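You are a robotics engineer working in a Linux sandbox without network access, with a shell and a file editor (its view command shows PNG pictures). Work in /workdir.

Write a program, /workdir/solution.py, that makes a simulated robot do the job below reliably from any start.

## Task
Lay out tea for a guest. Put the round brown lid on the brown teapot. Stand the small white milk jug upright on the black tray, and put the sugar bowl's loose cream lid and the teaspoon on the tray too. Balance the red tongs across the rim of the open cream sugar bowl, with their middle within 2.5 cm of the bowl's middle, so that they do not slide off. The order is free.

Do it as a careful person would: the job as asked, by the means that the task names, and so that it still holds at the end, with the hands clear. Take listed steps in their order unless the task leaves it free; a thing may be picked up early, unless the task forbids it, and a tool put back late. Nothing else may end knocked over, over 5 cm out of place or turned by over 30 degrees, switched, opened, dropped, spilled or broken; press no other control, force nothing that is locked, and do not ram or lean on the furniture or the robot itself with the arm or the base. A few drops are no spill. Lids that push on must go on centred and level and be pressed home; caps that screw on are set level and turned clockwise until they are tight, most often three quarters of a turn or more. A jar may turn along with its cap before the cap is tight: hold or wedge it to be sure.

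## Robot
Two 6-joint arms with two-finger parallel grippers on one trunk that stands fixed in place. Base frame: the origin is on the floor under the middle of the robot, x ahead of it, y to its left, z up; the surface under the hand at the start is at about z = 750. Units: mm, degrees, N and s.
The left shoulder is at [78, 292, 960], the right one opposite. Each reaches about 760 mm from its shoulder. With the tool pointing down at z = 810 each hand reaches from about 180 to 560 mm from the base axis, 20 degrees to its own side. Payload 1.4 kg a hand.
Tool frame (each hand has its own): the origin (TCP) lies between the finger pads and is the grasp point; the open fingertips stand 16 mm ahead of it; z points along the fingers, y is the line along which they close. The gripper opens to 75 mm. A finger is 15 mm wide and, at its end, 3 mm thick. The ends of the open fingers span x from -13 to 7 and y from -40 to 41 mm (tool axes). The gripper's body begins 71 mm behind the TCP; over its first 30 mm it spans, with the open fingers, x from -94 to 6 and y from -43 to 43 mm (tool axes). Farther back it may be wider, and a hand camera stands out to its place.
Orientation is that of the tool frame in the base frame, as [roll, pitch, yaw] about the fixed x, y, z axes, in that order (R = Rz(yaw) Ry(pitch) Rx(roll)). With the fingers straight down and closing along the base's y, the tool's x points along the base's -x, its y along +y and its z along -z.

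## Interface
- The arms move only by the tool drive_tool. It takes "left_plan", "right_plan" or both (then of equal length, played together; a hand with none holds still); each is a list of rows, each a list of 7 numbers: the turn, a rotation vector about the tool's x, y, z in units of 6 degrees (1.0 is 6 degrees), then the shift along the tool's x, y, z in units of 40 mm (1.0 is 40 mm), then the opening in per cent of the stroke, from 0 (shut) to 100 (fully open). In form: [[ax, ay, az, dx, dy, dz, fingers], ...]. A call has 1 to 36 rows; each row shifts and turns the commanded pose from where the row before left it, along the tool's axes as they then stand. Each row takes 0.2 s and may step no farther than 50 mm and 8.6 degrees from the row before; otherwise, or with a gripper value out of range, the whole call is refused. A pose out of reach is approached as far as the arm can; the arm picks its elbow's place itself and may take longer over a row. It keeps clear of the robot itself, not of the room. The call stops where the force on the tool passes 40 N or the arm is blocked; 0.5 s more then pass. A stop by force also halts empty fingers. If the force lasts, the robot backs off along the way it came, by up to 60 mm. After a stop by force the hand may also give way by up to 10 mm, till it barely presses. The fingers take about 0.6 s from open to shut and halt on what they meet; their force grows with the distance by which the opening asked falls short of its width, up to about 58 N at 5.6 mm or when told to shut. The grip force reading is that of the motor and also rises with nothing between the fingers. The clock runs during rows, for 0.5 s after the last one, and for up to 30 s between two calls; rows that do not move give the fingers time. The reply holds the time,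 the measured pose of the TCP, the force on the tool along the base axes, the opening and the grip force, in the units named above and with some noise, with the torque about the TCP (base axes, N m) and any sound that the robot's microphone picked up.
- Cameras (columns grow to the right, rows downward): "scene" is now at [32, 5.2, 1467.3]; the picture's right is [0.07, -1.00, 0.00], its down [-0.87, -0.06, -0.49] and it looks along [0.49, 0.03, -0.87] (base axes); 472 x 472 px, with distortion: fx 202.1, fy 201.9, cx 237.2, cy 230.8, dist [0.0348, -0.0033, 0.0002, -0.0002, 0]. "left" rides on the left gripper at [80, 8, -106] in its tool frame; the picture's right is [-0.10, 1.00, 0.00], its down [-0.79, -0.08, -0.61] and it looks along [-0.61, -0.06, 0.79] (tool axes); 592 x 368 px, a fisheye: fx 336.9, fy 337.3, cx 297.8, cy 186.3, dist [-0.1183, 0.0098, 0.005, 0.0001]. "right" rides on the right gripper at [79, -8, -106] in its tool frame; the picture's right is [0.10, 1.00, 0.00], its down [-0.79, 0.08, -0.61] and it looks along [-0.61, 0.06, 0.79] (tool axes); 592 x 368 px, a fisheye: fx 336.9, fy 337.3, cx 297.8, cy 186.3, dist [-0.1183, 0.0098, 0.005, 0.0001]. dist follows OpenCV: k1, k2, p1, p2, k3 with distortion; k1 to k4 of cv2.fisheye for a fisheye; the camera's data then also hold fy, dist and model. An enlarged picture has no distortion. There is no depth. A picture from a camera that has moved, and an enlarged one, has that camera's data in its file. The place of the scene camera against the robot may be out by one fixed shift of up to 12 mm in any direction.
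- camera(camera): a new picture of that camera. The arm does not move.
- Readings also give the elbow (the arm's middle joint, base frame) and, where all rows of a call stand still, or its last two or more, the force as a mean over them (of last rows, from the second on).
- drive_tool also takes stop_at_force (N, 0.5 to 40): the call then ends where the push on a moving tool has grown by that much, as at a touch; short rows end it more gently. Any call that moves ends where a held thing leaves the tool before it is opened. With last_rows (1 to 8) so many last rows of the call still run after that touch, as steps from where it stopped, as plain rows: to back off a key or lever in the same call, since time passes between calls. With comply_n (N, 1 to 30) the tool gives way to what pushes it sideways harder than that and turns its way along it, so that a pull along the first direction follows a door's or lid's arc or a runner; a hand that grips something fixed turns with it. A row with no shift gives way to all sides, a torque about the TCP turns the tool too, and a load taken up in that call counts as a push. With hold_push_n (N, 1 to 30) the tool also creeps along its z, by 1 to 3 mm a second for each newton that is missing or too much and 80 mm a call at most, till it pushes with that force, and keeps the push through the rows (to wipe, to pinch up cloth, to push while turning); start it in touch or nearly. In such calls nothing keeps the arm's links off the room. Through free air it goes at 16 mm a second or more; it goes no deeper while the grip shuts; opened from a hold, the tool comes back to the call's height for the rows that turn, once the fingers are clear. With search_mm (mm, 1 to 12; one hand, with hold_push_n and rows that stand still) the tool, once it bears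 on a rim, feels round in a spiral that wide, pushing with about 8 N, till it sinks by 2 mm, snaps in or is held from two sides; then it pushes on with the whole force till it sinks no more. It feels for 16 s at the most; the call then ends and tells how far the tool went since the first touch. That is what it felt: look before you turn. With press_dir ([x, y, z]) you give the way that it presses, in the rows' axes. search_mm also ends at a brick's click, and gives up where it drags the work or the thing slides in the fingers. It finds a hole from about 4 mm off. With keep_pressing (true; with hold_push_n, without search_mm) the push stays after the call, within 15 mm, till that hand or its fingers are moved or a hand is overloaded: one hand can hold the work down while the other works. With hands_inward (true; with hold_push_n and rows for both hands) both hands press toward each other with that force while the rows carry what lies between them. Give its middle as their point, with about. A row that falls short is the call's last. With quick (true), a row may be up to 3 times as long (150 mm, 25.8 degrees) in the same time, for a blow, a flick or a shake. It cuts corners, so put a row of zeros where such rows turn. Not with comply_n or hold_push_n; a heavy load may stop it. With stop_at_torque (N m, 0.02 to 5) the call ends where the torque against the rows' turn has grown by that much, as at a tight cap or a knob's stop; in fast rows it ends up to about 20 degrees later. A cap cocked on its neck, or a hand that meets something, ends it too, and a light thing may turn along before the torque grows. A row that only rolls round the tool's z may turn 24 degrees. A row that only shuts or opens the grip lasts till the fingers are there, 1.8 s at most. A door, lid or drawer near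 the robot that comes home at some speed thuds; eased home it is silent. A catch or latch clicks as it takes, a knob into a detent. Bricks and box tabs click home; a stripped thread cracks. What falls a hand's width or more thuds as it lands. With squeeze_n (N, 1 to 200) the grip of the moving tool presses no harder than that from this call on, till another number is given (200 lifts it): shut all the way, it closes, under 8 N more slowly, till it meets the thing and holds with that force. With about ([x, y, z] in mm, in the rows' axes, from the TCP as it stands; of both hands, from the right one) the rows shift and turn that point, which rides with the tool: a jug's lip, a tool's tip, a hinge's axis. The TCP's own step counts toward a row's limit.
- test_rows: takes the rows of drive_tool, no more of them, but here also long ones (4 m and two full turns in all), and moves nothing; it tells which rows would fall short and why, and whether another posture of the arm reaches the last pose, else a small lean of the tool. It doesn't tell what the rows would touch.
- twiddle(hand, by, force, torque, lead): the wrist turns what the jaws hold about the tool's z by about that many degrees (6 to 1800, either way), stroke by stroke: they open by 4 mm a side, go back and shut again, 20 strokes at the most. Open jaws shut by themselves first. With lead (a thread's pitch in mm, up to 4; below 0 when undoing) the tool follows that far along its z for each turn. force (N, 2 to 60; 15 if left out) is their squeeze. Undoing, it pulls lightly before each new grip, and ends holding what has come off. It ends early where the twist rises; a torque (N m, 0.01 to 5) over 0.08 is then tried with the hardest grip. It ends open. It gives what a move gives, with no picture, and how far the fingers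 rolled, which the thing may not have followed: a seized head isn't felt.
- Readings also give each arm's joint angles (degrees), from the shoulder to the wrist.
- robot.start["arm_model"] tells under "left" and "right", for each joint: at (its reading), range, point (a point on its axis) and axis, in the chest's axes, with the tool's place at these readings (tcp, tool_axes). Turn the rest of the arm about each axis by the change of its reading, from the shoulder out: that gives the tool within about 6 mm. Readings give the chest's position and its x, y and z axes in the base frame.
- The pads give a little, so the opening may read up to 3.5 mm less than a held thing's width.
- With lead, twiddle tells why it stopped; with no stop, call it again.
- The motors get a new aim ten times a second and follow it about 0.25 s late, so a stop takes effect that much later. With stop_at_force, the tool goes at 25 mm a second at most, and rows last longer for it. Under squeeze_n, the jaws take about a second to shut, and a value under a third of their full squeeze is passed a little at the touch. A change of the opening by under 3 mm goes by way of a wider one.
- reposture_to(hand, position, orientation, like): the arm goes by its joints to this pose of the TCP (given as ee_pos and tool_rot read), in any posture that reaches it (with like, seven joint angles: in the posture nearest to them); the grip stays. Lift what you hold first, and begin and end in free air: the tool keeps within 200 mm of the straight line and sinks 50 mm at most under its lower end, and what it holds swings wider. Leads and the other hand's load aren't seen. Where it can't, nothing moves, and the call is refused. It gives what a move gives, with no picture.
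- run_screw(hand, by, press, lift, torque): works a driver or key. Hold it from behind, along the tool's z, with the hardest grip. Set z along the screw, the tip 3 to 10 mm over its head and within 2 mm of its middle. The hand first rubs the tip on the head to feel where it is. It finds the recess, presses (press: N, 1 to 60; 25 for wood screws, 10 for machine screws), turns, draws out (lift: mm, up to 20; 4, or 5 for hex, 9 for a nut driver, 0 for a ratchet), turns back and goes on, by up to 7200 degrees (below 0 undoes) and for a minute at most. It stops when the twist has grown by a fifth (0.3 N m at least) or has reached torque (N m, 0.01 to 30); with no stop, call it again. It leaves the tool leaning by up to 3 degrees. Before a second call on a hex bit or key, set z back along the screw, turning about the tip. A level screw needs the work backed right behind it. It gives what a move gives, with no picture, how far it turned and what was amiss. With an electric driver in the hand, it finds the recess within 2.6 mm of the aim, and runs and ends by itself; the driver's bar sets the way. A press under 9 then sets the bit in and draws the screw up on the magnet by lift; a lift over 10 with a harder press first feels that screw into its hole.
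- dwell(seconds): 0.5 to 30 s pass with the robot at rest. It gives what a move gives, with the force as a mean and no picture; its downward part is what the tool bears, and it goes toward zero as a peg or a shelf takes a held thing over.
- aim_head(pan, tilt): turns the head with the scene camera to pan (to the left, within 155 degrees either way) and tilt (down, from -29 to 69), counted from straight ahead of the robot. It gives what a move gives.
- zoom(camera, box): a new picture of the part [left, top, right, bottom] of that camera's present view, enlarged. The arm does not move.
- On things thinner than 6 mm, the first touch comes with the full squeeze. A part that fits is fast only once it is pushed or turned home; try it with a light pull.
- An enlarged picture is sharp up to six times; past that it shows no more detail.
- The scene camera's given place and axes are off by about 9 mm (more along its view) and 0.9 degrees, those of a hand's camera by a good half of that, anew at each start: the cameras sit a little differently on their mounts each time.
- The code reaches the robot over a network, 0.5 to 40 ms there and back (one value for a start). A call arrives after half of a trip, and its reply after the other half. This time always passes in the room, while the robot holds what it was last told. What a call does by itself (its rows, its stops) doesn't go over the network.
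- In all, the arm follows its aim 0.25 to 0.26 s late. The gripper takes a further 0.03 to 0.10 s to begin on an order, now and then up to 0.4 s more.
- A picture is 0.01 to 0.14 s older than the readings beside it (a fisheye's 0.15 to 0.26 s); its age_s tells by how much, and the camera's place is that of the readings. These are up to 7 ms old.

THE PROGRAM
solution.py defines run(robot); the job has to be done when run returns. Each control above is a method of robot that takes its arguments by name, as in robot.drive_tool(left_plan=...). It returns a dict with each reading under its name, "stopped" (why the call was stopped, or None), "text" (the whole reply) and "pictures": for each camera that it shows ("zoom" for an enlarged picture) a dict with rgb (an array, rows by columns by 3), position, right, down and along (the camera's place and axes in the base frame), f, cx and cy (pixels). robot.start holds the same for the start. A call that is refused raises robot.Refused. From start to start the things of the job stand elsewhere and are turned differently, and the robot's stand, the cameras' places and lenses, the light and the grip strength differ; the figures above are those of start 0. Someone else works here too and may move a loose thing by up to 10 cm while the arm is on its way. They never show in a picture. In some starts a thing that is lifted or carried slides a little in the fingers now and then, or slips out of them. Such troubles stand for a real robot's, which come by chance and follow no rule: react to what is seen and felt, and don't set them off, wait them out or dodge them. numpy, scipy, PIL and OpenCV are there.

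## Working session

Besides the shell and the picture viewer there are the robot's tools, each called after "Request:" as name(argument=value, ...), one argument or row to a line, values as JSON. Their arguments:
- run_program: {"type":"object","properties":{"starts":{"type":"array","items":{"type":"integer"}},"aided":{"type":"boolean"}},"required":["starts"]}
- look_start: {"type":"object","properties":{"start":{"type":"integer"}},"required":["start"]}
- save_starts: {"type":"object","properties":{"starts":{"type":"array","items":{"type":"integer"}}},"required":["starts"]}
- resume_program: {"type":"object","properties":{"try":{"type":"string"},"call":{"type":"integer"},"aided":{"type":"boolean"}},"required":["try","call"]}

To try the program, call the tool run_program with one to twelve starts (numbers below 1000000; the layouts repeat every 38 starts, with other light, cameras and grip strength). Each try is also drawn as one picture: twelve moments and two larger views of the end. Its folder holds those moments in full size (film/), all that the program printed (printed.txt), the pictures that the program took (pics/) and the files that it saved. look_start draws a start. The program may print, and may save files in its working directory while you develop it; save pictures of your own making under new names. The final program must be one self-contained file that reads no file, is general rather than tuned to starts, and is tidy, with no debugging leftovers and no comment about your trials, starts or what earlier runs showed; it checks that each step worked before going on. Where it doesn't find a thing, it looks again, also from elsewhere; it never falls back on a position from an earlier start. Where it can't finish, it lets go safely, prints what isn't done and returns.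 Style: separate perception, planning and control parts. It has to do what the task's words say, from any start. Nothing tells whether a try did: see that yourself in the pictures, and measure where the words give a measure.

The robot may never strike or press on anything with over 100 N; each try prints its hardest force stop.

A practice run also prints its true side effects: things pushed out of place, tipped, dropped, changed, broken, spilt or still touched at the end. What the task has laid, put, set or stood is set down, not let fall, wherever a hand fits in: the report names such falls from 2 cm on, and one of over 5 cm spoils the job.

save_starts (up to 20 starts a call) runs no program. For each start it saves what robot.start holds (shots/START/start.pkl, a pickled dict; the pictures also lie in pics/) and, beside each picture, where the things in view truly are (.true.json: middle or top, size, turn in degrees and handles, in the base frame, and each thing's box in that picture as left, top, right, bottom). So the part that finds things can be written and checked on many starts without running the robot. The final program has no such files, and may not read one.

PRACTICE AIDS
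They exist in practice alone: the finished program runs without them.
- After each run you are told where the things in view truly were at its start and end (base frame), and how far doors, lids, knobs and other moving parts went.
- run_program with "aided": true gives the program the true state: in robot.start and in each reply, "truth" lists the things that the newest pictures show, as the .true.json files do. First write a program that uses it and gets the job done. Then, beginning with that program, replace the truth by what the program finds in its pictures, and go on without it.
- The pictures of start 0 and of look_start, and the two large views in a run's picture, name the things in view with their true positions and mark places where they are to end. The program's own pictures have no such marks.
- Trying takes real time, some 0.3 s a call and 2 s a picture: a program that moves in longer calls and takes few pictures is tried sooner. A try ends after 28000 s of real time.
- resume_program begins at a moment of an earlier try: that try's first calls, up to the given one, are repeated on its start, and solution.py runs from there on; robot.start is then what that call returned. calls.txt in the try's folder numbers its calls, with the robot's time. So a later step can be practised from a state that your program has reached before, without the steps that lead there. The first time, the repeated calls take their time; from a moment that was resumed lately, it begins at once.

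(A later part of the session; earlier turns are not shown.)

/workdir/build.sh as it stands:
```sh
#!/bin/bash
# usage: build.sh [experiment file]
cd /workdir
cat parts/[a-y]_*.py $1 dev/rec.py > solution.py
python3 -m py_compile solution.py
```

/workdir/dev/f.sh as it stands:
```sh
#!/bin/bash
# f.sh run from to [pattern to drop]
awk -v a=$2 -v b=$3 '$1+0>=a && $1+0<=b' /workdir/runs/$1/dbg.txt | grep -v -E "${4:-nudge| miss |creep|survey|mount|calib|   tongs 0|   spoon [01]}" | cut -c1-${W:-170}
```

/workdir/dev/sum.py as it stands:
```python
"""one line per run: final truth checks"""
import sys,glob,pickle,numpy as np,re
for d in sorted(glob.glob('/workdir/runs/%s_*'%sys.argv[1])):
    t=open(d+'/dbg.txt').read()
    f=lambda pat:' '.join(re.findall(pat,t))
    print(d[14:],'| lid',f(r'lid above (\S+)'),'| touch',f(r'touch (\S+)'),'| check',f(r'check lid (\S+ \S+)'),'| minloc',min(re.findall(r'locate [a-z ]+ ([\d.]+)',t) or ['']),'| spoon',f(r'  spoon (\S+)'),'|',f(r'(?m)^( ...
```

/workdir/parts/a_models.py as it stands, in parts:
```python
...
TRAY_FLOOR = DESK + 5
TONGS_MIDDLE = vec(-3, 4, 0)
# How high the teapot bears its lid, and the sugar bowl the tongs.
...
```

View /workdir/v/a.png

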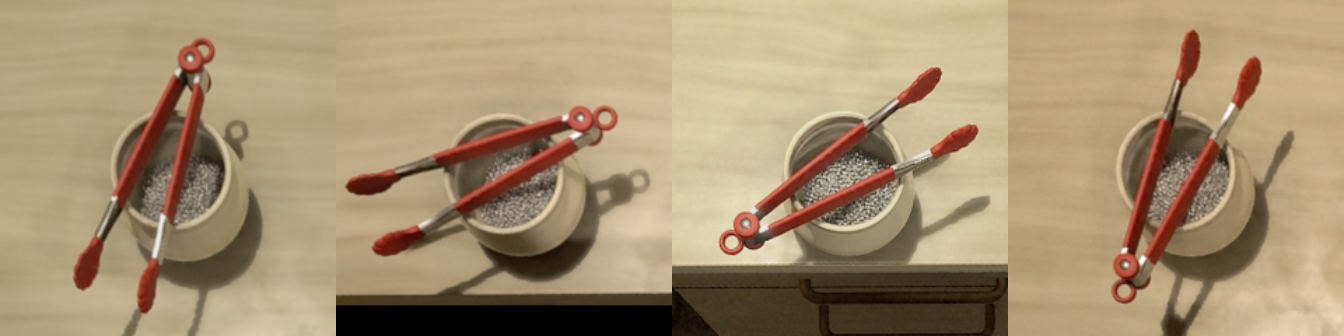

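```bash
cd /workdir && sed -i 's/^TONGS_MIDDLE = vec(-3, 4, 0)/TONGS_MIDDLE = vec(1, 4, 0)/' parts/a_models.py && W=130 dev/f.sh 023_start77 68 150
```

```text
68 67.8   held 0.83 [-0.99 -0.06 12.46] tilt [-0.1   0.28  0.07]
68 67.8 carry 1.94 [643.58 382.82 834.  ] 88.95
69        TRUE teapot lid [635. 380. 899.   0.] 80.0 [ -0.8   -7.21 899.  ]
71 74.8   held 0.79 [-0.78  0.31 12.51] tilt [ 0.29  0.08 -0.21]
72        TRUE teapot lid [638. 382. 898.   1.] 80.0 [  2.2   -5.21 898.  ]
73        TRUE teapot lid [636. 382. 885.   0.] 80.0 [  0.2   -5.21 885.  ]
74        TRUE teapot lid [638. 384. 881.   1.] 81.0 [  2.2   -3.21 881.  ]
75        TRUE teapot lid [637. 384. 872.   0.] 81.0 [  1.2   -3.21 872.  ]
77 79.4   held 0.79 [ 0.23 -0.18 11.2 ] tilt [-0.38 -0.28  0.27]
77 79.4   locate teapot 0.67 [-1.12  2.96 -1.2 ] [-0.   -0.01]
78        TRUE teapot lid [637. 384. 868.   0.] 81.0 [  1.2   -3.21 868.  ]
79        TRUE teapot lid [636. 387. 864.   0.] 81.0 [  0.2   -0.21 864.  ]
80        TRUE teapot lid [636. 388. 863.   0.] 81.0 [  0.2    0.79 863.  ]
81        TRUE teapot lid [638. 388. 860.   0.] 81.0 [  2.2    0.79 860.  ]
82        TRUE teapot lid [638. 388. 860.   1.] 81.0 [  2.2    0.79 860.  ]
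83 84.4   lid above -0.82
84        TRUE teapot lid [634. 387. 858.   0.] 81.0 [ -1.8   -0.21 858.  ]
85        TRUE teapot lid [637. 388. 869.   0.] 81.0 [  1.2    0.79 869.  ]
87        TRUE teapot lid [637. 388. 872.   0.] 81.0 [  1.2    0.79 872.  ]
89 88.4   held 0.8 [ 0.24 -0.12 11.17] tilt [ 0.09 -0.08 -0.06]
89 88.4   locate teapot 0.74 [ 0.06 -0.32 -0.36] [ 0.   -0.01]
90        TRUE teapot lid [638. 388. 871.   0.] 81.0 [  2.2    0.79 871.  ]
91        TRUE teapot lid [637. 389. 866.   0.] 81.0 [  1.2    1.79 866.  ]
92        TRUE teapot lid [638. 389. 864.   0.] 81.0 [  2.2    1.79 864.  ]
93        TRUE teapot lid [636. 388. 858.   0.] 81.0 [  0.2    0.79 858.  ]
94        TRUE teapot lid [636. 389. 858.   0.] 81.0 [  0.2    1.79 858.  ]
95        TRUE teapot lid [637. 389. 858.   0.] 81.0 [  1.2    1.79 858.  ]
95 93.3   lid above -2.16
96        TRUE teapot lid [636. 388. 860.   0.] 81.0 [  0.2    0.79 860.  ]
97        TRUE teapot lid [637. 388. 865.   0.] 81.0 [  1.2    0.79 865.  ]
98        TRUE teapot lid [637. 388. 869.   0.] 81.0 [  1.2    0.79 869.  ]
99        TRUE teapot lid [638. 388. 870.   0.] 81.0 [  2.2    0.79 870.  ]
100 96.8   held 0.81 [ 0.06 -0.31 11.22] tilt [-0.15  0.35  0.1 ]
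100 96.8   locate teapot 0.74 [ 0.47 -1.48  0.23] [ 0.   -0.01]
102        TRUE teapot lid [640. 389. 868.   1.] 81.0 [  4.2    1.79 868.  ]
103        TRUE teapot lid [640. 388. 866.   0.] 81.0 [  4.2    0.79 866.  ]
104        TRUE teapot lid [639. 388. 861.   0.] 81.0 [  3.2    0.79 861.  ]
105        TRUE teapot lid [639. 388. 860.   0.] 81.0 [  3.2    0.79 860.  ]
107        TRUE teapot lid [640. 388. 860.   1.] 81.0 [  4.2    0.79 860.  ]
107 102.4   lid above -0.3
109        TRUE teapot lid [639. 388. 860.   1.] 81.0 [  3.2    0.79 860.  ]
110        TRUE teapot lid [634. 387. 859.   1.] 81.0 [ -1.8   -0.21 859.  ]
111        TRUE teapot lid [638. 387. 876.   0.] 81.0 [  2.2   -0.21 876.  ]
112        TRUE teapot lid [637. 387. 870.   0.] 81.0 [  1.2   -0.21 870.  ]
114 107.2   held 0.81 [ 0.13 -0.26 11.17] tilt [-0.   -0.25  0.  ]
114 107.2   locate teapot 0.68 [-0.47 -0.14  0.75] [ 0.   -0.01]
115        TRUE teapot lid [635. 387. 867.   1.] 81.0 [ -0.8   -0.21 867.  ]
116        TRUE teapot lid [634. 387. 866.   0.] 81.0 [ -1.8   -0.21 866.  ]
118        TRUE teapot lid [633. 387. 863.   0.] 81.0 [ -2.8   -0.21 863.  ]
119        TRUE teapot lid [634. 387. 864.   1.] 81.0 [ -1.8   -0.21 864.  ]
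120        TRUE teapot lid [635. 387. 864.   1.] 81.0 [ -0.8   -0.21 864.  ]
120 112.2   lid above 3.87
121        TRUE teapot lid [637. 387. 876.   1.] 81.0 [  1.2   -0.21 876.  ]
122        TRUE teapot lid [637. 387. 877.   1.] 81.0 [  1.2   -0.21 877.  ]
123 114.1   held 0.8 [-1.06 -0.45 12.6 ] tilt [-0.05  0.53  0.03]
123 114.1   locate teapot 0.69 [ 0.91  0.42 -1.7 ] [ 0.   -0.01]
124        TRUE teapot lid [636. 387. 874.   1.] 81.0 [  0.2   -0.21 874.  ]
125        TRUE teapot lid [635. 387. 868.   1.] 81.0 [ -0.8   -0.21 868.  ]
126        TRUE teapot lid [635. 387. 867.   1.] 81.0 [ -0.8   -0.21 867.  ]
128        TRUE teapot lid [636. 387. 868.   1.] 81.0 [  0.2   -0.21 868.  ]
129        TRUE teapot lid [637. 388. 867.   1.] 81.0 [  1.2    0.79 867.  ]
130        TRUE teapot lid [634. 387. 860.   1.] 81.0 [ -1.8   -0.21 860.  ]
131        TRUE teapot lid [638. 388. 859.   1.] 81.0 [  2.2    0.79 859.  ]
132        TRUE teapot lid [637. 388. 854.   0.] 81.0 [  1.2    0.79 854.  ]
134        TRUE teapot lid [638. 388. 854.   0.] 81.0 [  2.2    0.79 854.  ]
134 122.8   lid above -5.65
135        TRUE teapot lid [635. 388. 855.   1.] 81.0 [ -0.8    0.79 855.  ]
136        TRUE teapot lid [634. 388. 854.   0.] 81.0 [ -1.8    0.79 854.  ]
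144 132.0   check lid 0.77 0.53 0.78 1.21
```

```bash
cd /workdir && ./build.sh
```

```text
(no output)
```

Request:
run_program(
  starts=[81,82,84,86,87,88,89,91,92,94,95,96],
  aided=true,
)

```text
start 81: the program ran to its end; ended at 355 s after 367 calls; force stops 0; side effects: none; picture: runs/024_start81/film.png
truly, at the start (base frame, mm): teapot lid middle [541.0, 201.0, 770.0], turned 142.0 degrees; teapot middle [666.0, 439.0, 797.0], turned 172.0 degrees; milk jug middle [499.0, -25.0, 800.0], turned -100.0 degrees; tea tray top [410.0, -270.0, 755.0], turned -90.0 degrees; sugar bowl lid middle [624.0, 41.0, 768.0], turned -13.0 degrees; teaspoon middle [295.0, -35.0, 757.0], turned -133.0 degrees; tongs middle [389.0, 434.0, 765.0], turned -90.0 degrees; sugar bowl middle [337.0, 131.0, 782.0], turned 69.0 degrees; leather tray middle [410.0, -270.0, 761.0], turned -90.0 degrees; top desk drawer middle [459.0, 80.0, 613.0], slid to 0.0 (shut 0.0, open 360.0)
truly, at the end (base frame, mm): teapot lid middle [664.0, 441.0, 854.0], turned 170.0 degrees; teapot middle [666.0, 439.0, 797.0], turned 172.0 degrees; milk jug middle [409.0, -351.0, 805.0], turned -172.0 degrees; tea tray top [410.0, -270.0, 755.0], turned -90.0 degrees; sugar bowl lid middle [375.0, -193.0, 773.0], turned -59.0 degrees; teaspoon middle [421.0, -272.0, 762.0], turned -153.0 degrees; tongs middle [333.0, 128.0, 824.0], turned 149.0 degrees; sugar bowl middle [337.0, 131.0, 782.0], turned 69.0 degrees; leather tray middle [410.0, -270.0, 761.0], turned -90.0 degrees; tea bag middle [547.0, -510.0, 760.0]
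truly, parts that move: top desk drawer slides from 0 (shut) to 360 (open) mm: 0 at the start, 0 to 0 on the way, 0 at the end; kettle lid turns from 0 (shut) to 80 (open) degrees: 0 at the start, 0 to 0 on the way, 0 at the end; kettle switch turns from 0 (shut) to 14 (open) degrees: 0 at the start, 0 to 0 on the way, 0 at the end; desk light switch rocker turns from -7 (shut) to 7 (open) degrees: 7 at the start, 7 to 7 on the way, 7 at the end; kettle lid button slides from 0 (shut) to 3 (open) mm: -0 at the start, -0 to -0 on the way, -0 at the end; earbud case lid turns from 0 (shut) to 100 (open) degrees: -0 at the start, -0 to -0 on the way, -0 at the end; middle desk drawer slides from 0 (shut) to 360 (open) mm: 0 at the start, 0 to 0 on the way, 0 at the end
Tea is laid out.

start 82: the program ran to its end; ended at 344 s after 363 calls; force stops 0; side effects: none; picture: runs/024_start82/film.png
truly, at the start (base frame, mm): teapot lid middle [548.0, 118.0, 770.0], turned 102.0 degrees; teapot middle [603.0, 380.0, 797.0], turned -94.0 degrees; milk jug middle [558.0, -60.0, 800.0], turned 0.0 degrees; tea tray top [340.0, -292.0, 755.0], turned 94.0 degrees; sugar bowl lid middle [661.0, 59.0, 768.0], turned -20.0 degrees; teaspoon middle [451.0, 78.0, 757.0], turned -68.0 degrees; tongs middle [471.0, 301.0, 765.0], turned -90.0 degrees; sugar bowl middle [313.0, 125.0, 782.0], turned 150.0 degrees; leather tray middle [340.0, -292.0, 761.0], turned 94.0 degrees; top desk drawer middle [459.0, 80.0, 613.0], slid to 0.0 (shut 0.0, open 360.0)
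truly, at the end (base frame, mm): teapot lid middle [604.0, 378.0, 854.0], turned 132.0 degrees; teapot middle [603.0, 380.0, 797.0], turned -94.0 degrees; milk jug middle [371.0, -394.0, 805.0], turned -12.0 degrees; tea tray top [340.0, -293.0, 755.0], turned 94.0 degrees; sugar bowl lid middle [319.0, -216.0, 773.0], turned -62.0 degrees; teaspoon middle [345.0, -314.0, 762.0], turned -180.0 degrees; tongs middle [317.0, 128.0, 824.0], turned -35.0 degrees; sugar bowl middle [313.0, 125.0, 782.0], turned 150.0 degrees; leather tray middle [340.0, -293.0, 761.0], turned 94.0 degrees; tea bag middle [547.0, -510.0, 760.0]
truly, parts that move: top desk drawer slides from 0 (shut) to 360 (open) mm: 0 at the start, 0 to 0 on the way, 0 at the end; kettle lid turns from 0 (shut) to 80 (open) degrees: 0 at the start, 0 to 0 on the way, 0 at the end; kettle switch turns from 0 (shut) to 14 (open) degrees: 0 at the start, 0 to 0 on the way, 0 at the end; desk light switch rocker turns from -7 (shut) to 7 (open) degrees: 7 at the start, 7 to 7 on the way, 7 at the end; kettle lid button slides from 0 (shut) to 3 (open) mm: -0 at the start, -0 to -0 on the way, -0 at the end; earbud case lid turns from 0 (shut) to 100 (open) degrees: -0 at the start, -0 to -0 on the way, -0 at the end; middle desk drawer slides from 0 (shut) to 360 (open) mm: 0 at the start, 0 to 0 on the way, 0 at the end
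Tea is laid out.

start 84: the program ran to its end; ended at 337 s after 359 calls; force stops 0; side effects: none; picture: runs/024_start84/film.png
truly, at the start (base frame, mm): teapot lid middle [510.0, 230.0, 770.0], turned -90.0 degrees; teapot middle [577.0, 383.0, 797.0], turned -8.0 degrees; milk jug middle [524.0, -26.0, 800.0], turned 137.0 degrees; tea tray top [410.0, -270.0, 755.0], turned -90.0 degrees; sugar bowl lid middle [563.0, 126.0, 768.0], turned 35.0 degrees; teaspoon middle [310.0, 97.0, 757.0], turned -8.0 degrees; tongs middle [354.0, 441.0, 765.0], turned -90.0 degrees; sugar bowl middle [311.0, 226.0, 782.0], turned 149.0 degrees; leather tray middle [410.0, -270.0, 761.0], turned -90.0 degrees; top desk drawer middle [459.0, 80.0, 613.0], slid to 0.0 (shut 0.0, open 360.0)
truly, at the end (base frame, mm): teapot lid middle [581.0, 383.0, 854.0], turned -53.0 degrees; teapot middle [577.0, 383.0, 797.0], turned -8.0 degrees; milk jug middle [418.0, -353.0, 805.0], turned 173.0 degrees; tea tray top [410.0, -270.0, 755.0], turned -90.0 degrees; sugar bowl lid middle [374.0, -192.0, 773.0], turned -4.0 degrees; teaspoon middle [432.0, -274.0, 762.0], turned 26.0 degrees; tongs middle [304.0, 222.0, 824.0], turned 164.0 degrees; sugar bowl middle [311.0, 226.0, 782.0], turned 149.0 degrees; leather tray middle [410.0, -270.0, 761.0], turned -90.0 degrees; tea bag middle [547.0, -510.0, 760.0]
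truly, parts that move: top desk drawer slides from 0 (shut) to 360 (open) mm: 0 at the start, 0 to 0 on the way, 0 at the end; kettle lid turns from 0 (shut) to 80 (open) degrees: 0 at the start, 0 to 0 on the way, 0 at the end; kettle switch turns from 0 (shut) to 14 (open) degrees: 0 at the start, 0 to 0 on the way, 0 at the end; desk light switch rocker turns from -7 (shut) to 7 (open) degrees: 7 at the start, 7 to 7 on the way, 7 at the end; kettle lid button slides from 0 (shut) to 3 (open) mm: -0 at the start, -0 to -0 on the way, -0 at the end; earbud case lid turns from 0 (shut) to 100 (open) degrees: -0 at the start, -0 to -0 on the way, -0 at the end; middle desk drawer slides from 0 (shut) to 360 (open) mm: 0 at the start, 0 to 0 on the way, 0 at the end
Tea is laid out.

start 86: the program ran to its end; ended at 514 s after 486 calls; force stops 0; side effects: none; picture: runs/024_start86/film.png
truly, at the start (base frame, mm): teapot lid middle [576.0, 179.0, 770.0], turned 116.0 degrees; teapot middle [577.0, 350.0, 797.0], turned 0.0 degrees; milk jug middle [538.0, -68.0, 800.0], turned 94.0 degrees; tea tray top [332.0, -256.0, 755.0], turned 97.0 degrees; sugar bowl lid middle [535.0, 68.0, 768.0], turned -79.0 degrees; teaspoon middle [404.0, 21.0, 757.0], turned 93.0 degrees; tongs middle [379.0, 464.0, 765.0], turned -90.0 degrees; sugar bowl middle [312.0, 206.0, 782.0], turned 9.0 degrees; leather tray middle [332.0, -256.0, 761.0], turned 97.0 degrees; mobile phone middle [563.0, 579.0, 755.0], turned -84.0 degrees; top desk drawer middle [409.0, 80.0, 613.0], slid to 0.0 (shut 0.0, open 360.0)
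truly, at the end (base frame, mm): teapot lid middle [578.0, 350.0, 854.0], turned 110.0 degrees; teapot middle [577.0, 350.0, 797.0], turned 0.0 degrees; milk jug middle [365.0, -333.0, 805.0], turned 8.0 degrees; tea tray top [332.0, -256.0, 755.0], turned 97.0 degrees; sugar bowl lid middle [315.0, -178.0, 773.0], turned -111.0 degrees; teaspoon middle [404.0, -65.0, 769.0], turned 79.0 degrees; tongs middle [314.0, 200.0, 824.0], turned 152.0 degrees; sugar bowl middle [315.0, 206.0, 782.0], turned 3.0 degrees; leather tray middle [332.0, -256.0, 761.0], turned 97.0 degrees; tea bag middle [497.0, -510.0, 760.0]; tea bag middle [560.0, -508.0, 760.0]; bamboo dish middle [560.0, -508.0, 757.0], turned -89.0 degrees; mobile phone middle [563.0, 579.0, 755.0], turned -84.0 degrees
truly, parts that move: top desk drawer slides from 0 (shut) to 360 (open) mm: 0 at the start, 0 to 0 on the way, 0 at the end; kettle lid turns from 0 (shut) to 80 (open) degrees: 0 at the start, 0 to 0 on the way, 0 at the end; kettle lid button slides from 0 (shut) to 3 (open) mm: -0 at the start, -0 to -0 on the way, -0 at the end; kettle switch turns from 0 (shut) to 14 (open) degrees: 0 at the start, 0 to 0 on the way, 0 at the end; desk light switch rocker turns from -7 (shut) to 7 (open) degrees: 7 at the start, 7 to 7 on the way, 7 at the end; middle desk drawer slides from 0 (shut) to 360 (open) mm: 0 at the start, 0 to 0 on the way, 0 at the end; earbud case lid turns from 0 (shut) to 100 (open) degrees: -0 at the start, -0 to -0 on the way, -0 at the end
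Moving the teapot lid: the fingers do not hold the teapot lid.
Moving the teapot lid: the hand camera does not find the teapot lid.
Moving the teaspoon: the fingers do not hold the teaspoon.
Moving the teaspoon: the hand camera does not find the teaspoon.
Moving the teaspoon: the hand camera does not find the teaspoon.
Not done: the teaspoon is not on the tray.

start 87: the program ran to its end; ended at 394 s after 396 calls; force stops 0; side effects: none; picture: runs/024_start87/film.png
truly, at the start (base frame, mm): teapot lid middle [560.0, 196.0, 770.0], turned 8.0 degrees; teapot middle [577.0, 350.0, 797.0], turned 0.0 degrees; milk jug middle [562.0, -59.0, 800.0], turned -14.0 degrees; tea tray top [290.0, -322.0, 755.0], turned 88.0 degrees; sugar bowl lid middle [552.0, 86.0, 768.0], turned 95.0 degrees; teaspoon middle [247.0, 47.0, 757.0], turned -49.0 degrees; tongs middle [394.0, 277.0, 765.0], turned -90.0 degrees; sugar bowl middle [417.0, 127.0, 782.0], turned 173.0 degrees; leather tray middle [290.0, -322.0, 761.0], turned 88.0 degrees; top desk drawer middle [409.0, 80.0, 613.0], slid to 0.0 (shut 0.0, open 360.0); stoneware cup middle [719.0, 187.0, 785.0], turned 111.0 degrees; stoneware cup middle [719.0, 275.0, 785.0], turned 44.0 degrees; kettle lid middle [763.0, 76.0, 896.0], turned to 0.0 degrees (shut 0.0, open 80.0); cleaning cloth middle [645.0, -261.0, 755.0], its own corners [[497.0, -212.0, 751.0], [633.0, -395.0, 751.0], [776.0, -320.0, 754.0], [644.0, -142.0, 773.0]], 66% lying open
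truly, at the end (base frame, mm): teapot lid middle [579.0, 351.0, 854.0], turned 24.0 degrees; teapot middle [577.0, 350.0, 797.0], turned 0.0 degrees; milk jug middle [328.0, -413.0, 805.0], turned 31.0 degrees; tea tray top [290.0, -322.0, 755.0], turned 88.0 degrees; sugar bowl lid middle [263.0, -243.0, 773.0], turned 78.0 degrees; teaspoon middle [313.0, -322.0, 762.0], turned -138.0 degrees; tongs middle [411.0, 123.0, 824.0], turned 154.0 degrees; sugar bowl middle [417.0, 127.0, 782.0], turned 173.0 degrees; leather tray middle [290.0, -322.0, 761.0], turned 88.0 degrees; tea bag middle [497.0, -510.0, 760.0]; tea bag middle [560.0, -508.0, 760.0]; bamboo dish middle [560.0, -508.0, 757.0], turned -89.0 degrees; mobile phone middle [563.0, 579.0, 755.0], turned -84.0 degrees
truly, parts that move: top desk drawer slides from 0 (shut) to 360 (open) mm: 0 at the start, 0 to 0 on the way, 0 at the end; kettle lid turns from 0 (shut) to 80 (open) degrees: 0 at the start, 0 to 0 on the way, 0 at the end; kettle lid button slides from 0 (shut) to 3 (open) mm: -0 at the start, -0 to -0 on the way, -0 at the end; kettle switch turns from 0 (shut) to 14 (open) degrees: 0 at the start, 0 to 0 on the way, 0 at the end; desk light switch rocker turns from -7 (shut) to 7 (open) degrees: 7 at the start, 7 to 7 on the way, 7 at the end; earbud case lid turns from 0 (shut) to 100 (open) degrees: -0 at the start, -0 to -0 on the way, -0 at the end; middle desk drawer slides from 0 (shut) to 360 (open) mm: 0 at the start, 0 to 0 on the way, 0 at the end
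Moving the teaspoon: the hand camera does not find the teaspoon.
Tea is laid out.

start 88: the program ran to its end; ended at 372 s after 400 calls; force stops 0; side effects: none; picture: runs/024_start88/film.png
truly, at the start (base frame, mm): teapot lid middle [512.0, 322.0, 770.0], turned -48.0 degrees; teapot middle [704.0, 439.0, 797.0], turned -6.0 degrees; milk jug middle [545.0, -44.0, 800.0], turned -2.0 degrees; tea tray top [410.0, -270.0, 755.0], turned -90.0 degrees; sugar bowl lid middle [643.0, 61.0, 768.0], turned -82.0 degrees; teaspoon middle [336.0, -37.0, 757.0], turned 144.0 degrees; tongs middle [372.0, 368.0, 765.0], turned -90.0 degrees; sugar bowl middle [327.0, 174.0, 782.0], turned 158.0 degrees; leather tray middle [410.0, -270.0, 761.0], turned -90.0 degrees; top desk drawer middle [459.0, 80.0, 613.0], slid to 0.0 (shut 0.0, open 360.0)
truly, at the end (base frame, mm): teapot lid middle [707.0, 440.0, 854.0], turned -38.0 degrees; teapot middle [704.0, 439.0, 797.0], turned -6.0 degrees; milk jug middle [426.0, -351.0, 805.0], turned -18.0 degrees; tea tray top [410.0, -270.0, 755.0], turned -90.0 degrees; sugar bowl lid middle [376.0, -188.0, 773.0], turned -117.0 degrees; teaspoon middle [412.0, -267.0, 762.0], turned -154.0 degrees; tongs middle [326.0, 179.0, 824.0], turned -25.0 degrees; sugar bowl middle [327.0, 174.0, 782.0], turned 158.0 degrees; leather tray middle [410.0, -270.0, 761.0], turned -90.0 degrees; tea bag middle [547.0, -510.0, 760.0]
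truly, parts that move: top desk drawer slides from 0 (shut) to 360 (open) mm: 0 at the start, 0 to 0 on the way, 0 at the end; kettle lid turns from 0 (shut) to 80 (open) degrees: 0 at the start, 0 to 0 on the way, 0 at the end; kettle switch turns from 0 (shut) to 14 (open) degrees: 0 at the start, 0 to 0 on the way, 0 at the end; desk light switch rocker turns from -7 (shut) to 7 (open) degrees: 7 at the start, 7 to 7 on the way, 7 at the end; kettle lid button slides from 0 (shut) to 3 (open) mm: -0 at the start, -0 to -0 on the way, -0 at the end; middle desk drawer slides from 0 (shut) to 360 (open) mm: 0 at the start, 0 to 0 on the way, 0 at the end; earbud case lid turns from 0 (shut) to 100 (open) degrees: -0 at the start, -0 to -0 on the way, -0 at the end
Tea is laid out.

start 89: the program ran to its end; ended at 350 s after 379 calls; force stops 0; side effects: none; picture: runs/024_start89/film.png
truly, at the start (base frame, mm): teapot lid middle [522.0, 265.0, 770.0], turned -160.0 degrees; teapot middle [643.0, 306.0, 797.0], turned 90.0 degrees; milk jug middle [608.0, -60.0, 800.0], turned -47.0 degrees; tea tray top [410.0, -320.0, 755.0], turned -90.0 degrees; sugar bowl lid middle [645.0, 116.0, 768.0], turned -139.0 degrees; teaspoon middle [410.0, -54.0, 757.0], turned -100.0 degrees; tongs middle [444.0, 329.0, 765.0], turned -90.0 degrees; sugar bowl middle [391.0, 135.0, 782.0], turned -16.0 degrees; leather tray middle [410.0, -320.0, 761.0], turned -90.0 degrees; top desk drawer middle [459.0, 30.0, 613.0], slid to 0.0 (shut 0.0, open 360.0)
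truly, at the end (base frame, mm): teapot lid middle [644.0, 310.0, 854.0], turned -155.0 degrees; teapot middle [643.0, 306.0, 797.0], turned 90.0 degrees; milk jug middle [435.0, -414.0, 805.0], turned -40.0 degrees; tea tray top [410.0, -320.0, 755.0], turned -90.0 degrees; sugar bowl lid middle [384.0, -247.0, 773.0], turned 177.0 degrees; teaspoon middle [409.0, -341.0, 762.0], turned 172.0 degrees; tongs middle [384.0, 131.0, 824.0], turned 153.0 degrees; sugar bowl middle [391.0, 135.0, 782.0], turned -16.0 degrees; leather tray middle [410.0, -320.0, 761.0], turned -90.0 degrees; tea bag middle [547.0, -560.0, 760.0]
truly, parts that move: top desk drawer slides from 0 (shut) to 360 (open) mm: 0 at the start, 0 to 0 on the way, 0 at the end; kettle lid turns from 0 (shut) to 80 (open) degrees: 0 at the start, 0 to 0 on the way, 0 at the end; kettle switch turns from 0 (shut) to 14 (open) degrees: 0 at the start, 0 to 0 on the way, 0 at the end; desk light switch rocker turns from -7 (shut) to 7 (open) degrees: 7 at the start, 7 to 7 on the way, 7 at the end; kettle lid button slides from 0 (shut) to 3 (open) mm: -0 at the start, -0 to -0 on the way, -0 at the end; earbud case lid turns from 0 (shut) to 100 (open) degrees: -0 at the start, -0 to -0 on the way, -0 at the end; middle desk drawer slides from 0 (shut) to 360 (open) mm: 0 at the start, 0 to 0 on the way, 0 at the end
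Tea is laid out.

start 91: the program ran to its end; ended at 440 s after 464 calls; force stops 0; side effects: none; picture: runs/024_start91/film.png
truly, at the start (base frame, mm): teapot lid middle [665.0, 198.0, 770.0], turned -1.0 degrees; teapot middle [582.0, 364.0, 797.0], turned 24.0 degrees; milk jug middle [676.0, 44.0, 800.0], turned -58.0 degrees; tea tray top [404.0, -222.0, 755.0], turned -92.0 degrees; sugar bowl lid middle [548.0, 103.0, 768.0], turned -5.0 degrees; teaspoon middle [372.0, -6.0, 757.0], turned 9.0 degrees; tongs middle [411.0, 440.0, 765.0], turned -90.0 degrees; sugar bowl middle [355.0, 156.0, 782.0], turned -51.0 degrees; leather tray middle [404.0, -222.0, 761.0], turned -92.0 degrees
truly, at the end (base frame, mm): teapot lid middle [586.0, 366.0, 854.0], turned 15.0 degrees; teapot middle [582.0, 364.0, 797.0], turned 24.0 degrees; milk jug middle [410.0, -288.0, 805.0], turned -52.0 degrees; tea tray top [404.0, -222.0, 755.0], turned -92.0 degrees; sugar bowl lid middle [375.0, -132.0, 773.0], turned -18.0 degrees; teaspoon middle [409.0, -217.0, 762.0], turned 12.0 degrees; tongs middle [351.0, 149.0, 824.0], turned 155.0 degrees; sugar bowl middle [355.0, 156.0, 782.0], turned -51.0 degrees; leather tray middle [404.0, -222.0, 761.0], turned -92.0 degrees; tea bag middle [597.0, -510.0, 760.0]
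truly, parts that move: top desk drawer slides from 0 (shut) to 360 (open) mm: 0 at the start, 0 to 0 on the way, 0 at the end; kettle lid turns from 0 (shut) to 80 (open) degrees: 0 at the start, 0 to 0 on the way, 0 at the end; kettle switch turns from 0 (shut) to 14 (open) degrees: 0 at the start, 0 to 0 on the way, 0 at the end; desk light switch rocker turns from -7 (shut) to 7 (open) degrees: 7 at the start, 7 to 7 on the way, 7 at the end; kettle lid button slides from 0 (shut) to 3 (open) mm: -0 at the start, -0 to -0 on the way, -0 at the end; earbud case lid turns from 0 (shut) to 100 (open) degrees: -0 at the start, -0 to -0 on the way, -0 at the end; middle desk drawer slides from 0 (shut) to 360 (open) mm: 0 at the start, 0 to 0 on the way, 0 at the end
Moving the milk jug: the tray is not where it was.
Tea is laid out.

start 92: the program ran to its end; ended at 360 s after 394 calls; force stops 0; side effects: none; picture: runs/024_start92/film.png
truly, at the start (base frame, mm): teapot lid middle [629.0, 251.0, 770.0], turned 94.0 degrees; teapot middle [677.0, 400.0, 797.0], turned 0.0 degrees; milk jug middle [663.0, -42.0, 800.0], turned 176.0 degrees; tea tray top [430.0, -178.0, 755.0], turned -75.0 degrees; sugar bowl lid middle [636.0, 74.0, 768.0], turned -26.0 degrees; teaspoon middle [405.0, 71.0, 757.0], turned -14.0 degrees; tongs middle [508.0, 385.0, 765.0], turned -90.0 degrees; sugar bowl middle [448.0, 232.0, 782.0], turned -109.0 degrees; leather tray middle [430.0, -178.0, 761.0], turned -75.0 degrees
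truly, at the end (base frame, mm): teapot lid middle [680.0, 399.0, 854.0], turned 68.0 degrees; teapot middle [677.0, 400.0, 797.0], turned 0.0 degrees; milk jug middle [444.0, -251.0, 805.0], turned 179.0 degrees; tea tray top [430.0, -178.0, 755.0], turned -75.0 degrees; sugar bowl lid middle [412.0, -104.0, 773.0], turned -54.0 degrees; teaspoon middle [441.0, -194.0, 762.0], turned 14.0 degrees; tongs middle [445.0, 226.0, 824.0], turned 170.0 degrees; sugar bowl middle [448.0, 232.0, 782.0], turned -109.0 degrees; leather tray middle [430.0, -178.0, 761.0], turned -75.0 degrees; tea bag middle [597.0, -460.0, 760.0]
truly, parts that move: top desk drawer slides from 0 (shut) to 360 (open) mm: 0 at the start, 0 to 0 on the way, 0 at the end; kettle lid turns from 0 (shut) to 80 (open) degrees: 0 at the start, 0 to 0 on the way, 0 at the end; kettle switch turns from 0 (shut) to 14 (open) degrees: 0 at the start, 0 to 0 on the way, 0 at the end; kettle lid button slides from 0 (shut) to 3 (open) mm: -0 at the start, -0 to -0 on the way, -0 at the end; earbud case lid turns from 0 (shut) to 100 (open) degrees: -0 at the start, -0 to -0 on the way, -0 at the end; middle desk drawer slides from 0 (shut) to 360 (open) mm: 0 at the start, 0 to 0 on the way, 0 at the end
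Tea is laid out.

start 94: the program ran to its end; ended at 417 s after 432 calls; force stops 0; side effects: none; picture: runs/024_start94/film.png
truly, at the start (base frame, mm): teapot lid middle [519.0, 299.0, 770.0], turned -106.0 degrees; teapot middle [640.0, 386.0, 797.0], turned 90.0 degrees; milk jug middle [574.0, -77.0, 800.0], turned -90.0 degrees; tea tray top [340.0, -266.0, 755.0], turned -88.0 degrees; sugar bowl lid middle [648.0, 77.0, 768.0], turned 159.0 degrees; teaspoon middle [348.0, 33.0, 757.0], turned -108.0 degrees; tongs middle [453.0, 439.0, 765.0], turned -90.0 degrees; sugar bowl middle [354.0, 252.0, 782.0], turned 169.0 degrees; leather tray middle [340.0, -266.0, 761.0], turned -88.0 degrees
truly, at the end (base frame, mm): teapot lid middle [641.0, 390.0, 854.0], turned -77.0 degrees; teapot middle [640.0, 386.0, 797.0], turned 90.0 degrees; milk jug middle [354.0, -347.0, 805.0], turned -174.0 degrees; tea tray top [340.0, -266.0, 755.0], turned -88.0 degrees; sugar bowl lid middle [321.0, -188.0, 773.0], turned 118.0 degrees; teaspoon middle [345.0, -287.0, 762.0], turned -178.0 degrees; tongs middle [349.0, 248.0, 824.0], turned 171.0 degrees; sugar bowl middle [354.0, 252.0, 782.0], turned 169.0 degrees; leather tray middle [340.0, -266.0, 761.0], turned -88.0 degrees; tea bag middle [547.0, -510.0, 760.0]
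truly, parts that move: kettle lid turns from 0 (shut) to 80 (open) degrees: 0 at the start, 0 to 0 on the way, 0 at the end; top desk drawer slides from 0 (shut) to 360 (open) mm: 0 at the start, 0 to 0 on the way, 0 at the end; kettle switch turns from 0 (shut) to 14 (open) degrees: 0 at the start, 0 to 0 on the way, 0 at the end; desk light switch rocker turns from -7 (shut) to 7 (open) degrees: 7 at the start, 7 to 7 on the way, 7 at the end; kettle lid button slides from 0 (shut) to 3 (open) mm: -0 at the start, -0 to -0 on the way, -0 at the end; earbud case lid turns from 0 (shut) to 100 (open) degrees: -0 at the start, -0 to -0 on the way, -0 at the end; middle desk drawer slides from 0 (shut) to 360 (open) mm: 0 at the start, 0 to 0 on the way, 0 at the end
Moving the milk jug: the tray is not where it was.
Tea is laid out.

start 95: the program ran to its end; ended at 338 s after 358 calls; force stops 0; side effects: none; picture: runs/024_start95/film.png
truly, at the start (base frame, mm): teapot lid middle [532.0, 199.0, 770.0], turned -72.0 degrees; teapot middle [562.0, 456.0, 797.0], turned -94.0 degrees; milk jug middle [508.0, -10.0, 800.0], turned 0.0 degrees; tea tray top [360.0, -220.0, 755.0], turned -90.0 degrees; sugar bowl lid middle [555.0, 95.0, 768.0], turned 177.0 degrees; teaspoon middle [227.0, 86.0, 757.0], turned 111.0 degrees; tongs middle [403.0, 393.0, 765.0], turned -90.0 degrees; sugar bowl middle [310.0, 332.0, 782.0], turned -161.0 degrees; leather tray middle [360.0, -220.0, 761.0], turned -90.0 degrees; top desk drawer middle [409.0, 130.0, 613.0], slid to 0.0 (shut 0.0, open 360.0)
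truly, at the end (base frame, mm): teapot lid middle [561.0, 452.0, 854.0], turned -46.0 degrees; teapot middle [562.0, 456.0, 797.0], turned -94.0 degrees; milk jug middle [385.0, -295.0, 805.0], turned -13.0 degrees; tea tray top [360.0, -220.0, 755.0], turned -90.0 degrees; sugar bowl lid middle [326.0, -136.0, 773.0], turned 141.0 degrees; teaspoon middle [363.0, -214.0, 762.0], turned 15.0 degrees; tongs middle [306.0, 326.0, 824.0], turned -173.0 degrees; sugar bowl middle [310.0, 332.0, 782.0], turned -161.0 degrees; tea bag middle [497.0, -460.0, 760.0]; leather tray middle [360.0, -220.0, 761.0], turned -90.0 degrees; tea bag middle [560.0, -458.0, 760.0]; bamboo dish middle [560.0, -458.0, 757.0], turned -89.0 degrees; mobile phone middle [563.0, 629.0, 755.0], turned -84.0 degrees
truly, parts that move: top desk drawer slides from 0 (shut) to 360 (open) mm: 0 at the start, 0 to 0 on the way, 0 at the end; kettle lid turns from 0 (shut) to 80 (open) degrees: 0 at the start, 0 to 0 on the way, 0 at the end; kettle switch turns from 0 (shut) to 14 (open) degrees: 0 at the start, 0 to 0 on the way, 0 at the end; kettle lid button slides from 0 (shut) to 3 (open) mm: -0 at the start, -0 to -0 on the way, -0 at the end; desk light switch rocker turns from -7 (shut) to 7 (open) degrees: 7 at the start, 7 to 7 on the way, 7 at the end; earbud case lid turns from 0 (shut) to 100 (open) degrees: -0 at the start, -0 to -0 on the way, -0 at the end; middle desk drawer slides from 0 (shut) to 360 (open) mm: 0 at the start, 0 to 0 on the way, 0 at the end
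Tea is laid out.

start 96: the program ran to its end; ended at 347 s after 370 calls; force stops 0; side effects: none; picture: runs/024_start96/film.png
truly, at the start (base frame, mm): teapot lid middle [572.0, 275.0, 770.0], turned 55.0 degrees; teapot middle [627.0, 400.0, 797.0], turned 0.0 degrees; milk jug middle [600.0, -13.0, 800.0], turned -5.0 degrees; tea tray top [410.0, -220.0, 755.0], turned -90.0 degrees; sugar bowl lid middle [550.0, 96.0, 768.0], turned 165.0 degrees; teaspoon middle [302.0, 26.0, 757.0], turned 20.0 degrees; tongs middle [402.0, 530.0, 765.0], turned -90.0 degrees; sugar bowl middle [379.0, 210.0, 782.0], turned -52.0 degrees; leather tray middle [410.0, -220.0, 761.0], turned -90.0 degrees; top desk drawer middle [459.0, 130.0, 613.0], slid to 0.0 (shut 0.0, open 360.0)
truly, at the end (base frame, mm): teapot lid middle [628.0, 400.0, 854.0], turned 78.0 degrees; teapot middle [627.0, 400.0, 797.0], turned 0.0 degrees; milk jug middle [435.0, -307.0, 805.0], turned -14.0 degrees; tea tray top [410.0, -220.0, 755.0], turned -90.0 degrees; sugar bowl lid middle [373.0, -142.0, 773.0], turned 124.0 degrees; teaspoon middle [404.0, -222.0, 762.0], turned -12.0 degrees; tongs middle [370.0, 207.0, 824.0], turned 164.0 degrees; sugar bowl middle [379.0, 210.0, 782.0], turned -52.0 degrees; leather tray middle [410.0, -220.0, 761.0], turned -90.0 degrees; tea bag middle [547.0, -460.0, 760.0]
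truly, parts that move: top desk drawer slides from 0 (shut) to 360 (open) mm: 0 at the start, 0 to 0 on the way, 0 at the end; kettle lid turns from 0 (shut) to 80 (open) degrees: 0 at the start, 0 to 0 on the way, 0 at the end; kettle switch turns from 0 (shut) to 14 (open) degrees: 0 at the start, 0 to 0 on the way, 0 at the end; kettle lid button slides from 0 (shut) to 3 (open) mm: -0 at the start, -0 to -0 on the way, -0 at the end; desk light switch rocker turns from -7 (shut) to 7 (open) degrees: 7 at the start, 7 to 7 on the way, 7 at the end; earbud case lid turns from 0 (shut) to 100 (open) degrees: -0 at the start, -0 to -0 on the way, -0 at the end; middle desk drawer slides from 0 (shut) to 360 (open) mm: 0 at the start, 0 to 0 on the way, 0 at the end
Tea is laid out.
```

```bash
cd /workdir && W=150 dev/f.sh 024_start86 55 500 'nudge|mount|calib|   tongs 0|TRUE (tongs|milk|sugar bowl lid)|locate|touch|gap|pad at' | awk '!/TRUE/ || NR%3==0' | cut -c1-150 | head -90; python3 dev/sum.py 024 | cut -c1-200
```

```text
61        TRUE teapot lid [568. 179. 771.   2.] 115.0 
64        TRUE teapot lid [574. 177. 782.   1.] 114.0 
66 65.9       stop: stopped in row 1 (left hand): the held thing left the tool; the commanded pose is now the measured one
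66 65.9 SETBACK the fingers do not hold the teapot lid
82 74.6   spoon 1.16
82 74.6 survey 8 29 {'tray': [340.0, -264.0, 750.0, 96.6], 'sugar bowl': [320.2, 200.9, 750.0, 0.0], 'milk jug': [546.1, -93.5, 750.0, 93.0], 'sugar b
82 74.6 MOVE teapot lid left 2.27 True 30.0 [583.43 170.16 791.66] [589.38 342.83 834.  ]
86        TRUE teapot lid [632. 167. 770.   0.] 111.0 
89 88.9   tipped 0.31 [22.75  4.17  9.56] [-0.29 -0.23]
89 88.9 SETBACK the hand camera does not find the teapot lid
106 99.0   spoon 1.16
106 99.0 survey 8 38 {'tray': [340.0, -263.8, 750.0, 96.6], 'sugar bowl': [320.2, 201.0, 750.0, 0.0], 'milk jug': [545.9, -93.3, 750.0, 93.0], 'sugar 
106 99.0 MOVE sugar bowl lid left 2.45 True 25.0 [538.67  62.91 789.06] [ 312.89 -186.39  755.  ]
134 129.0   held 0.83 [-0.14 -2.51 11.83] tilt [-0.26 -0.54  0.12]
134 129.0 carry 2.39 [ 312.89 -186.39  755.  ] 13.01
137 135.8   held 0.9 [ 0.28 -2.43 10.87] tilt [-0.33 -0.05  0.15]
137 135.8   tray 0 0
137 135.8   tray 9 9
137 135.8   tray 0 0
137 135.8   tray 8 8
167 158.6   spoon 1.16
167 158.6 survey 8 42 {'tray': [340.0, -263.8, 750.0, 96.6], 'sugar bowl': [320.2, 200.9, 750.0, 0.0], 'milk jug': [545.9, -93.3, 750.0, 93.0], 'sugar
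167 158.6 MOVE teaspoon right 2.96 True 10.0 [410.69   9.82 767.85] [ 342.31 -283.64  755.  ]
194        TRUE teaspoon [404.  21. 774.   0.] 93.0 
198 194.3 carry 2.71 [ 342.31 -283.64  755.  ] 15.98
199 196.9       stop: stopped in row 11 (right hand): the held thing left the tool; the commanded pose is now the measured one
199 196.9 SETBACK the fingers do not hold the teaspoon
215 207.0   spoon 0.75
215 207.0 survey 8 58 {'tray': [340.7, -264.0, 750.0, 96.0], 'sugar bowl': [320.2, 200.9, 750.0, 0.0], 'milk jug': [545.9, -93.3, 750.0, 93.0], 'sugar
215 207.0 MOVE teaspoon right 4.07 True 0.0 [416.57 -67.35 768.  ] [ 342.76 -283.89  755.  ]
229 229.0 SETBACK the hand camera does not find the teaspoon
245 239.1   spoon 0.91
245 239.1 survey 8 58 {'tray': [340.7, -264.0, 750.0, 96.0], 'sugar bowl': [320.2, 201.0, 750.0, 0.0], 'milk jug': [545.9, -93.3, 750.0, 93.0], 'sugar
245 239.1 MOVE milk jug right 3.12 True 25.0 [544.68 -97.36 837.06] [ 349.03 -343.56  755.  ]
276 272.8   held 0.62 [-3.14  0.15  8.04] tilt [ 0.16 -0.95 -0.07]
276 272.8 carry 2.34 [ 349.03 -343.56  755.  ] 17.59
279 279.8   held 0.77 [-1.2   0.3   3.84] tilt [ 0.28 -0.98 -0.13]
279 279.8   tray 0 0
279 279.8   tray 0 0
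279 279.8   tray 6 6
279 279.8   tray 3 3
308 298.8   spoon 0.96
308 298.8 survey 8 65 {'tray': [340.9, -263.8, 750.0, 96.0], 'sugar bowl': [320.2, 201.0, 750.0, 0.0], 'milk jug': [352.1, -342.0, 755.0, 3.0], 'sugar
308 298.8 MOVE tongs left 2.63 True 10.0 [380.67 459.82 773.85] [322.57 204.39 809.  ]
339 331.2   held [0. 0. 0.] 0.01
339 331.2 carry 1.92 [322.57 204.39 809.  ] 60.25
342 338.3   held [-2.  0.  1.] 0.01
355        TRUE sugar bowl [315. 206. 783.   0.] 3.0 
370 357.3   spoon 0.96
370 357.3 survey 8 46 {'tray': [341.1, -264.0, 750.0, 96.0], 'sugar bowl': [324.1, 201.7, 748.0, 0.0], 'milk jug': [351.8, -341.8, 755.0, 6.0], 'sugar
370 357.3 MOVE teapot lid left 2.14 True 35.0 [634.01 158.45 791.19] [589.34 342.81 834.  ]
392        TRUE teapot lid [625. 168. 771.   2.] 111.0 
395        TRUE teapot lid [634. 166. 787.   1.] 111.0 
399 389.8   held 0.79 [ 1.41 -1.88 10.1 ] tilt [ 0.78  0.41 -0.54]
399 389.8 carry 2.01 [589.34 342.81 834.  ] 90.43
402 396.7   held 0.84 [ 3.67 -2.41 11.79] tilt [-0.74 -0.91  0.5 ]
405        TRUE teapot lid [581. 347. 877.   1.] 109.0 [  1.2  -3.  877. ]
408 400.9   held 0.84 [ 3.71 -2.3  11.78] tilt [ 0.15 -0.18 -0.1 ]
409        TRUE teapot lid [577. 350. 871.   1.] 109.0 [ -2.8   0.  871. ]
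412        TRUE teapot lid [580. 351. 866.   1.] 109.0 [  0.2   1.  866. ]
415        TRUE teapot lid [580. 351. 859.   0.] 110.0 [  0.2   1.  859. ]
418        TRUE teapot lid [579. 350. 854.   0.] 110.0 [ -0.8   0.  854. ]
419 409.3   lid above -7.17
421        TRUE teapot lid [578. 350. 854.   0.] 110.0 [ -1.8   0.  854. ]
429 417.6   check lid 0.79 0.48 0.89 1.57
444 425.2   spoon 0.96
444 425.2 survey 8 48 {'tray': [340.7, -263.8, 750.0, 96.0], 'sugar bowl': [324.2, 201.7, 748.0, 0.0], 'milk jug': [352.3, -342.2, 755.0, 3.0], 'sugar
444 425.2 MOVE teaspoon right 5.16 True -10.0 [416.58 -65.84 767.85] [ 358.57 -261.9   755.  ]
452 442.6 SETBACK the hand camera does not find the teaspoon
469 453.6   spoon 0.72
469 453.6 survey 7 48 {'tray': [340.9, -264.0, 750.0, 96.0], 'sugar bowl': [324.1, 201.7, 748.0, 0.0], 'milk jug': [351.9, -341.8, 755.0, 6.0], 'sugar
472 463.8   spoon 0.65
472 463.8 search {'teaspoon'} ['tray', 'sugar bowl', 'tongs']
475 473.9   spoon 0.65
475 473.9 search {'teaspoon'} ['sugar bowl', 'tongs']
478 483.9   spoon 0.65
478 483.9 search {'teaspoon'} ['tray', 'sugar bowl', 'teapot lid', 'tongs']
481 493.8   spoon 0.65
481 493.8 search {'teaspoon'} ['tray', 'tongs']
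484 503.8   spoon 0.66
484 503.8 search {'teaspoon'} ['teapot', 'teapot lid', 'teaspoon']
024_start81 | lid -7.47 | touch 8.05 -4.44 -0.53 0.95 | check 0.81 0.96 | minloc 0.56 | spoon 1.05 1.2 1.2 0.98 0.99 1.01 | 
024_start82 | lid -5.08 | touch 5.67 -2.98 -2.26 -3.63 | check 0.63 0.78 | minloc 0.5 | spoon 0.86 1.07 1.07 0.91 0.95 0.95 | 
024_start84 | lid -6.76 | touch 4.61 -3.62 -1.85 -1.35 | check 0.67 0.33 | minloc 0.57 | spoon 1.04 1.2 1.19 0.91 0.96 0.94 | 
024_start86 | lid -7.17 | touch 7.67 6.16 -1.17 | check 0.79 0.48 | minloc 0.19 | spoon 1.01 1.16 1.16 1.16 0.75 0.91 0.96 0.96 0.96 0.72 0.65 0.65 0.65 0.65 0.66 | 66 66 89 199 199 229 452
024_start87 | lid -7.0 | touch 7.6 -4.87 -2.22 -1.54 | check 0.65 0.93 | minloc 0.32 | spoon 0.94 1.09 1.09 0.89 0.93 0.99 0.95 | 191
024_start88 | lid -0.22 -0.8 -4.6 | touch 4.62 -4.11 -0.03 -0.94 | check 0.54 1.75 | minloc 0.55 | spoon 1.01 1.16 0.97 0.95 0.97 0.98 | 
024_start89 | lid 1.62 -4.99 | touch 8.63 -1.15 3.05 -4.05 | check 0.62 0.43 | minloc 0.63 | spoon 0.83 1.03 0.98 0.87 0.91 0.91 | 
024_start91 | lid -5.92 | touch 2.87 -5.61 11.43 7.76 2.92 | check 0.76 0.59 | minloc 0.56 | spoon 1.0 1.15 1.15 0.92 0.9 0.96 0.96 | 284
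024_start92 | lid -2.95 -7.77 | touch 2.32 -8.2 -0.07 -1.51 | check 0.62 0.67 | minloc 0.62 | spoon 0.93 1.08 1.07 0.95 1.02 1.01 | 
024_start94 | lid -4.51 | touch 7.11 -3.88 0.15 0.09 -0.77 | check 0.62 1.41 | minloc 0.59 | spoon 0.99 1.13 1.13 0.94 0.94 0.98 1.01 | 271
024_start95 | lid -7.44 | touch 5.9 -5.28 2.27 -1.64 | check 0.77 0.52 | minloc 0.6 | spoon 0.92 1.06 1.06 0.95 0.98 0.98 | 
024_start96 | lid -6.4 | touch 5.35 -1.18 -2.05 -6.33 | check 0.79 0.28 | minloc 0.68 | spoon 0.98 1.12 1.13 0.87 0.88 0.87 | 
```

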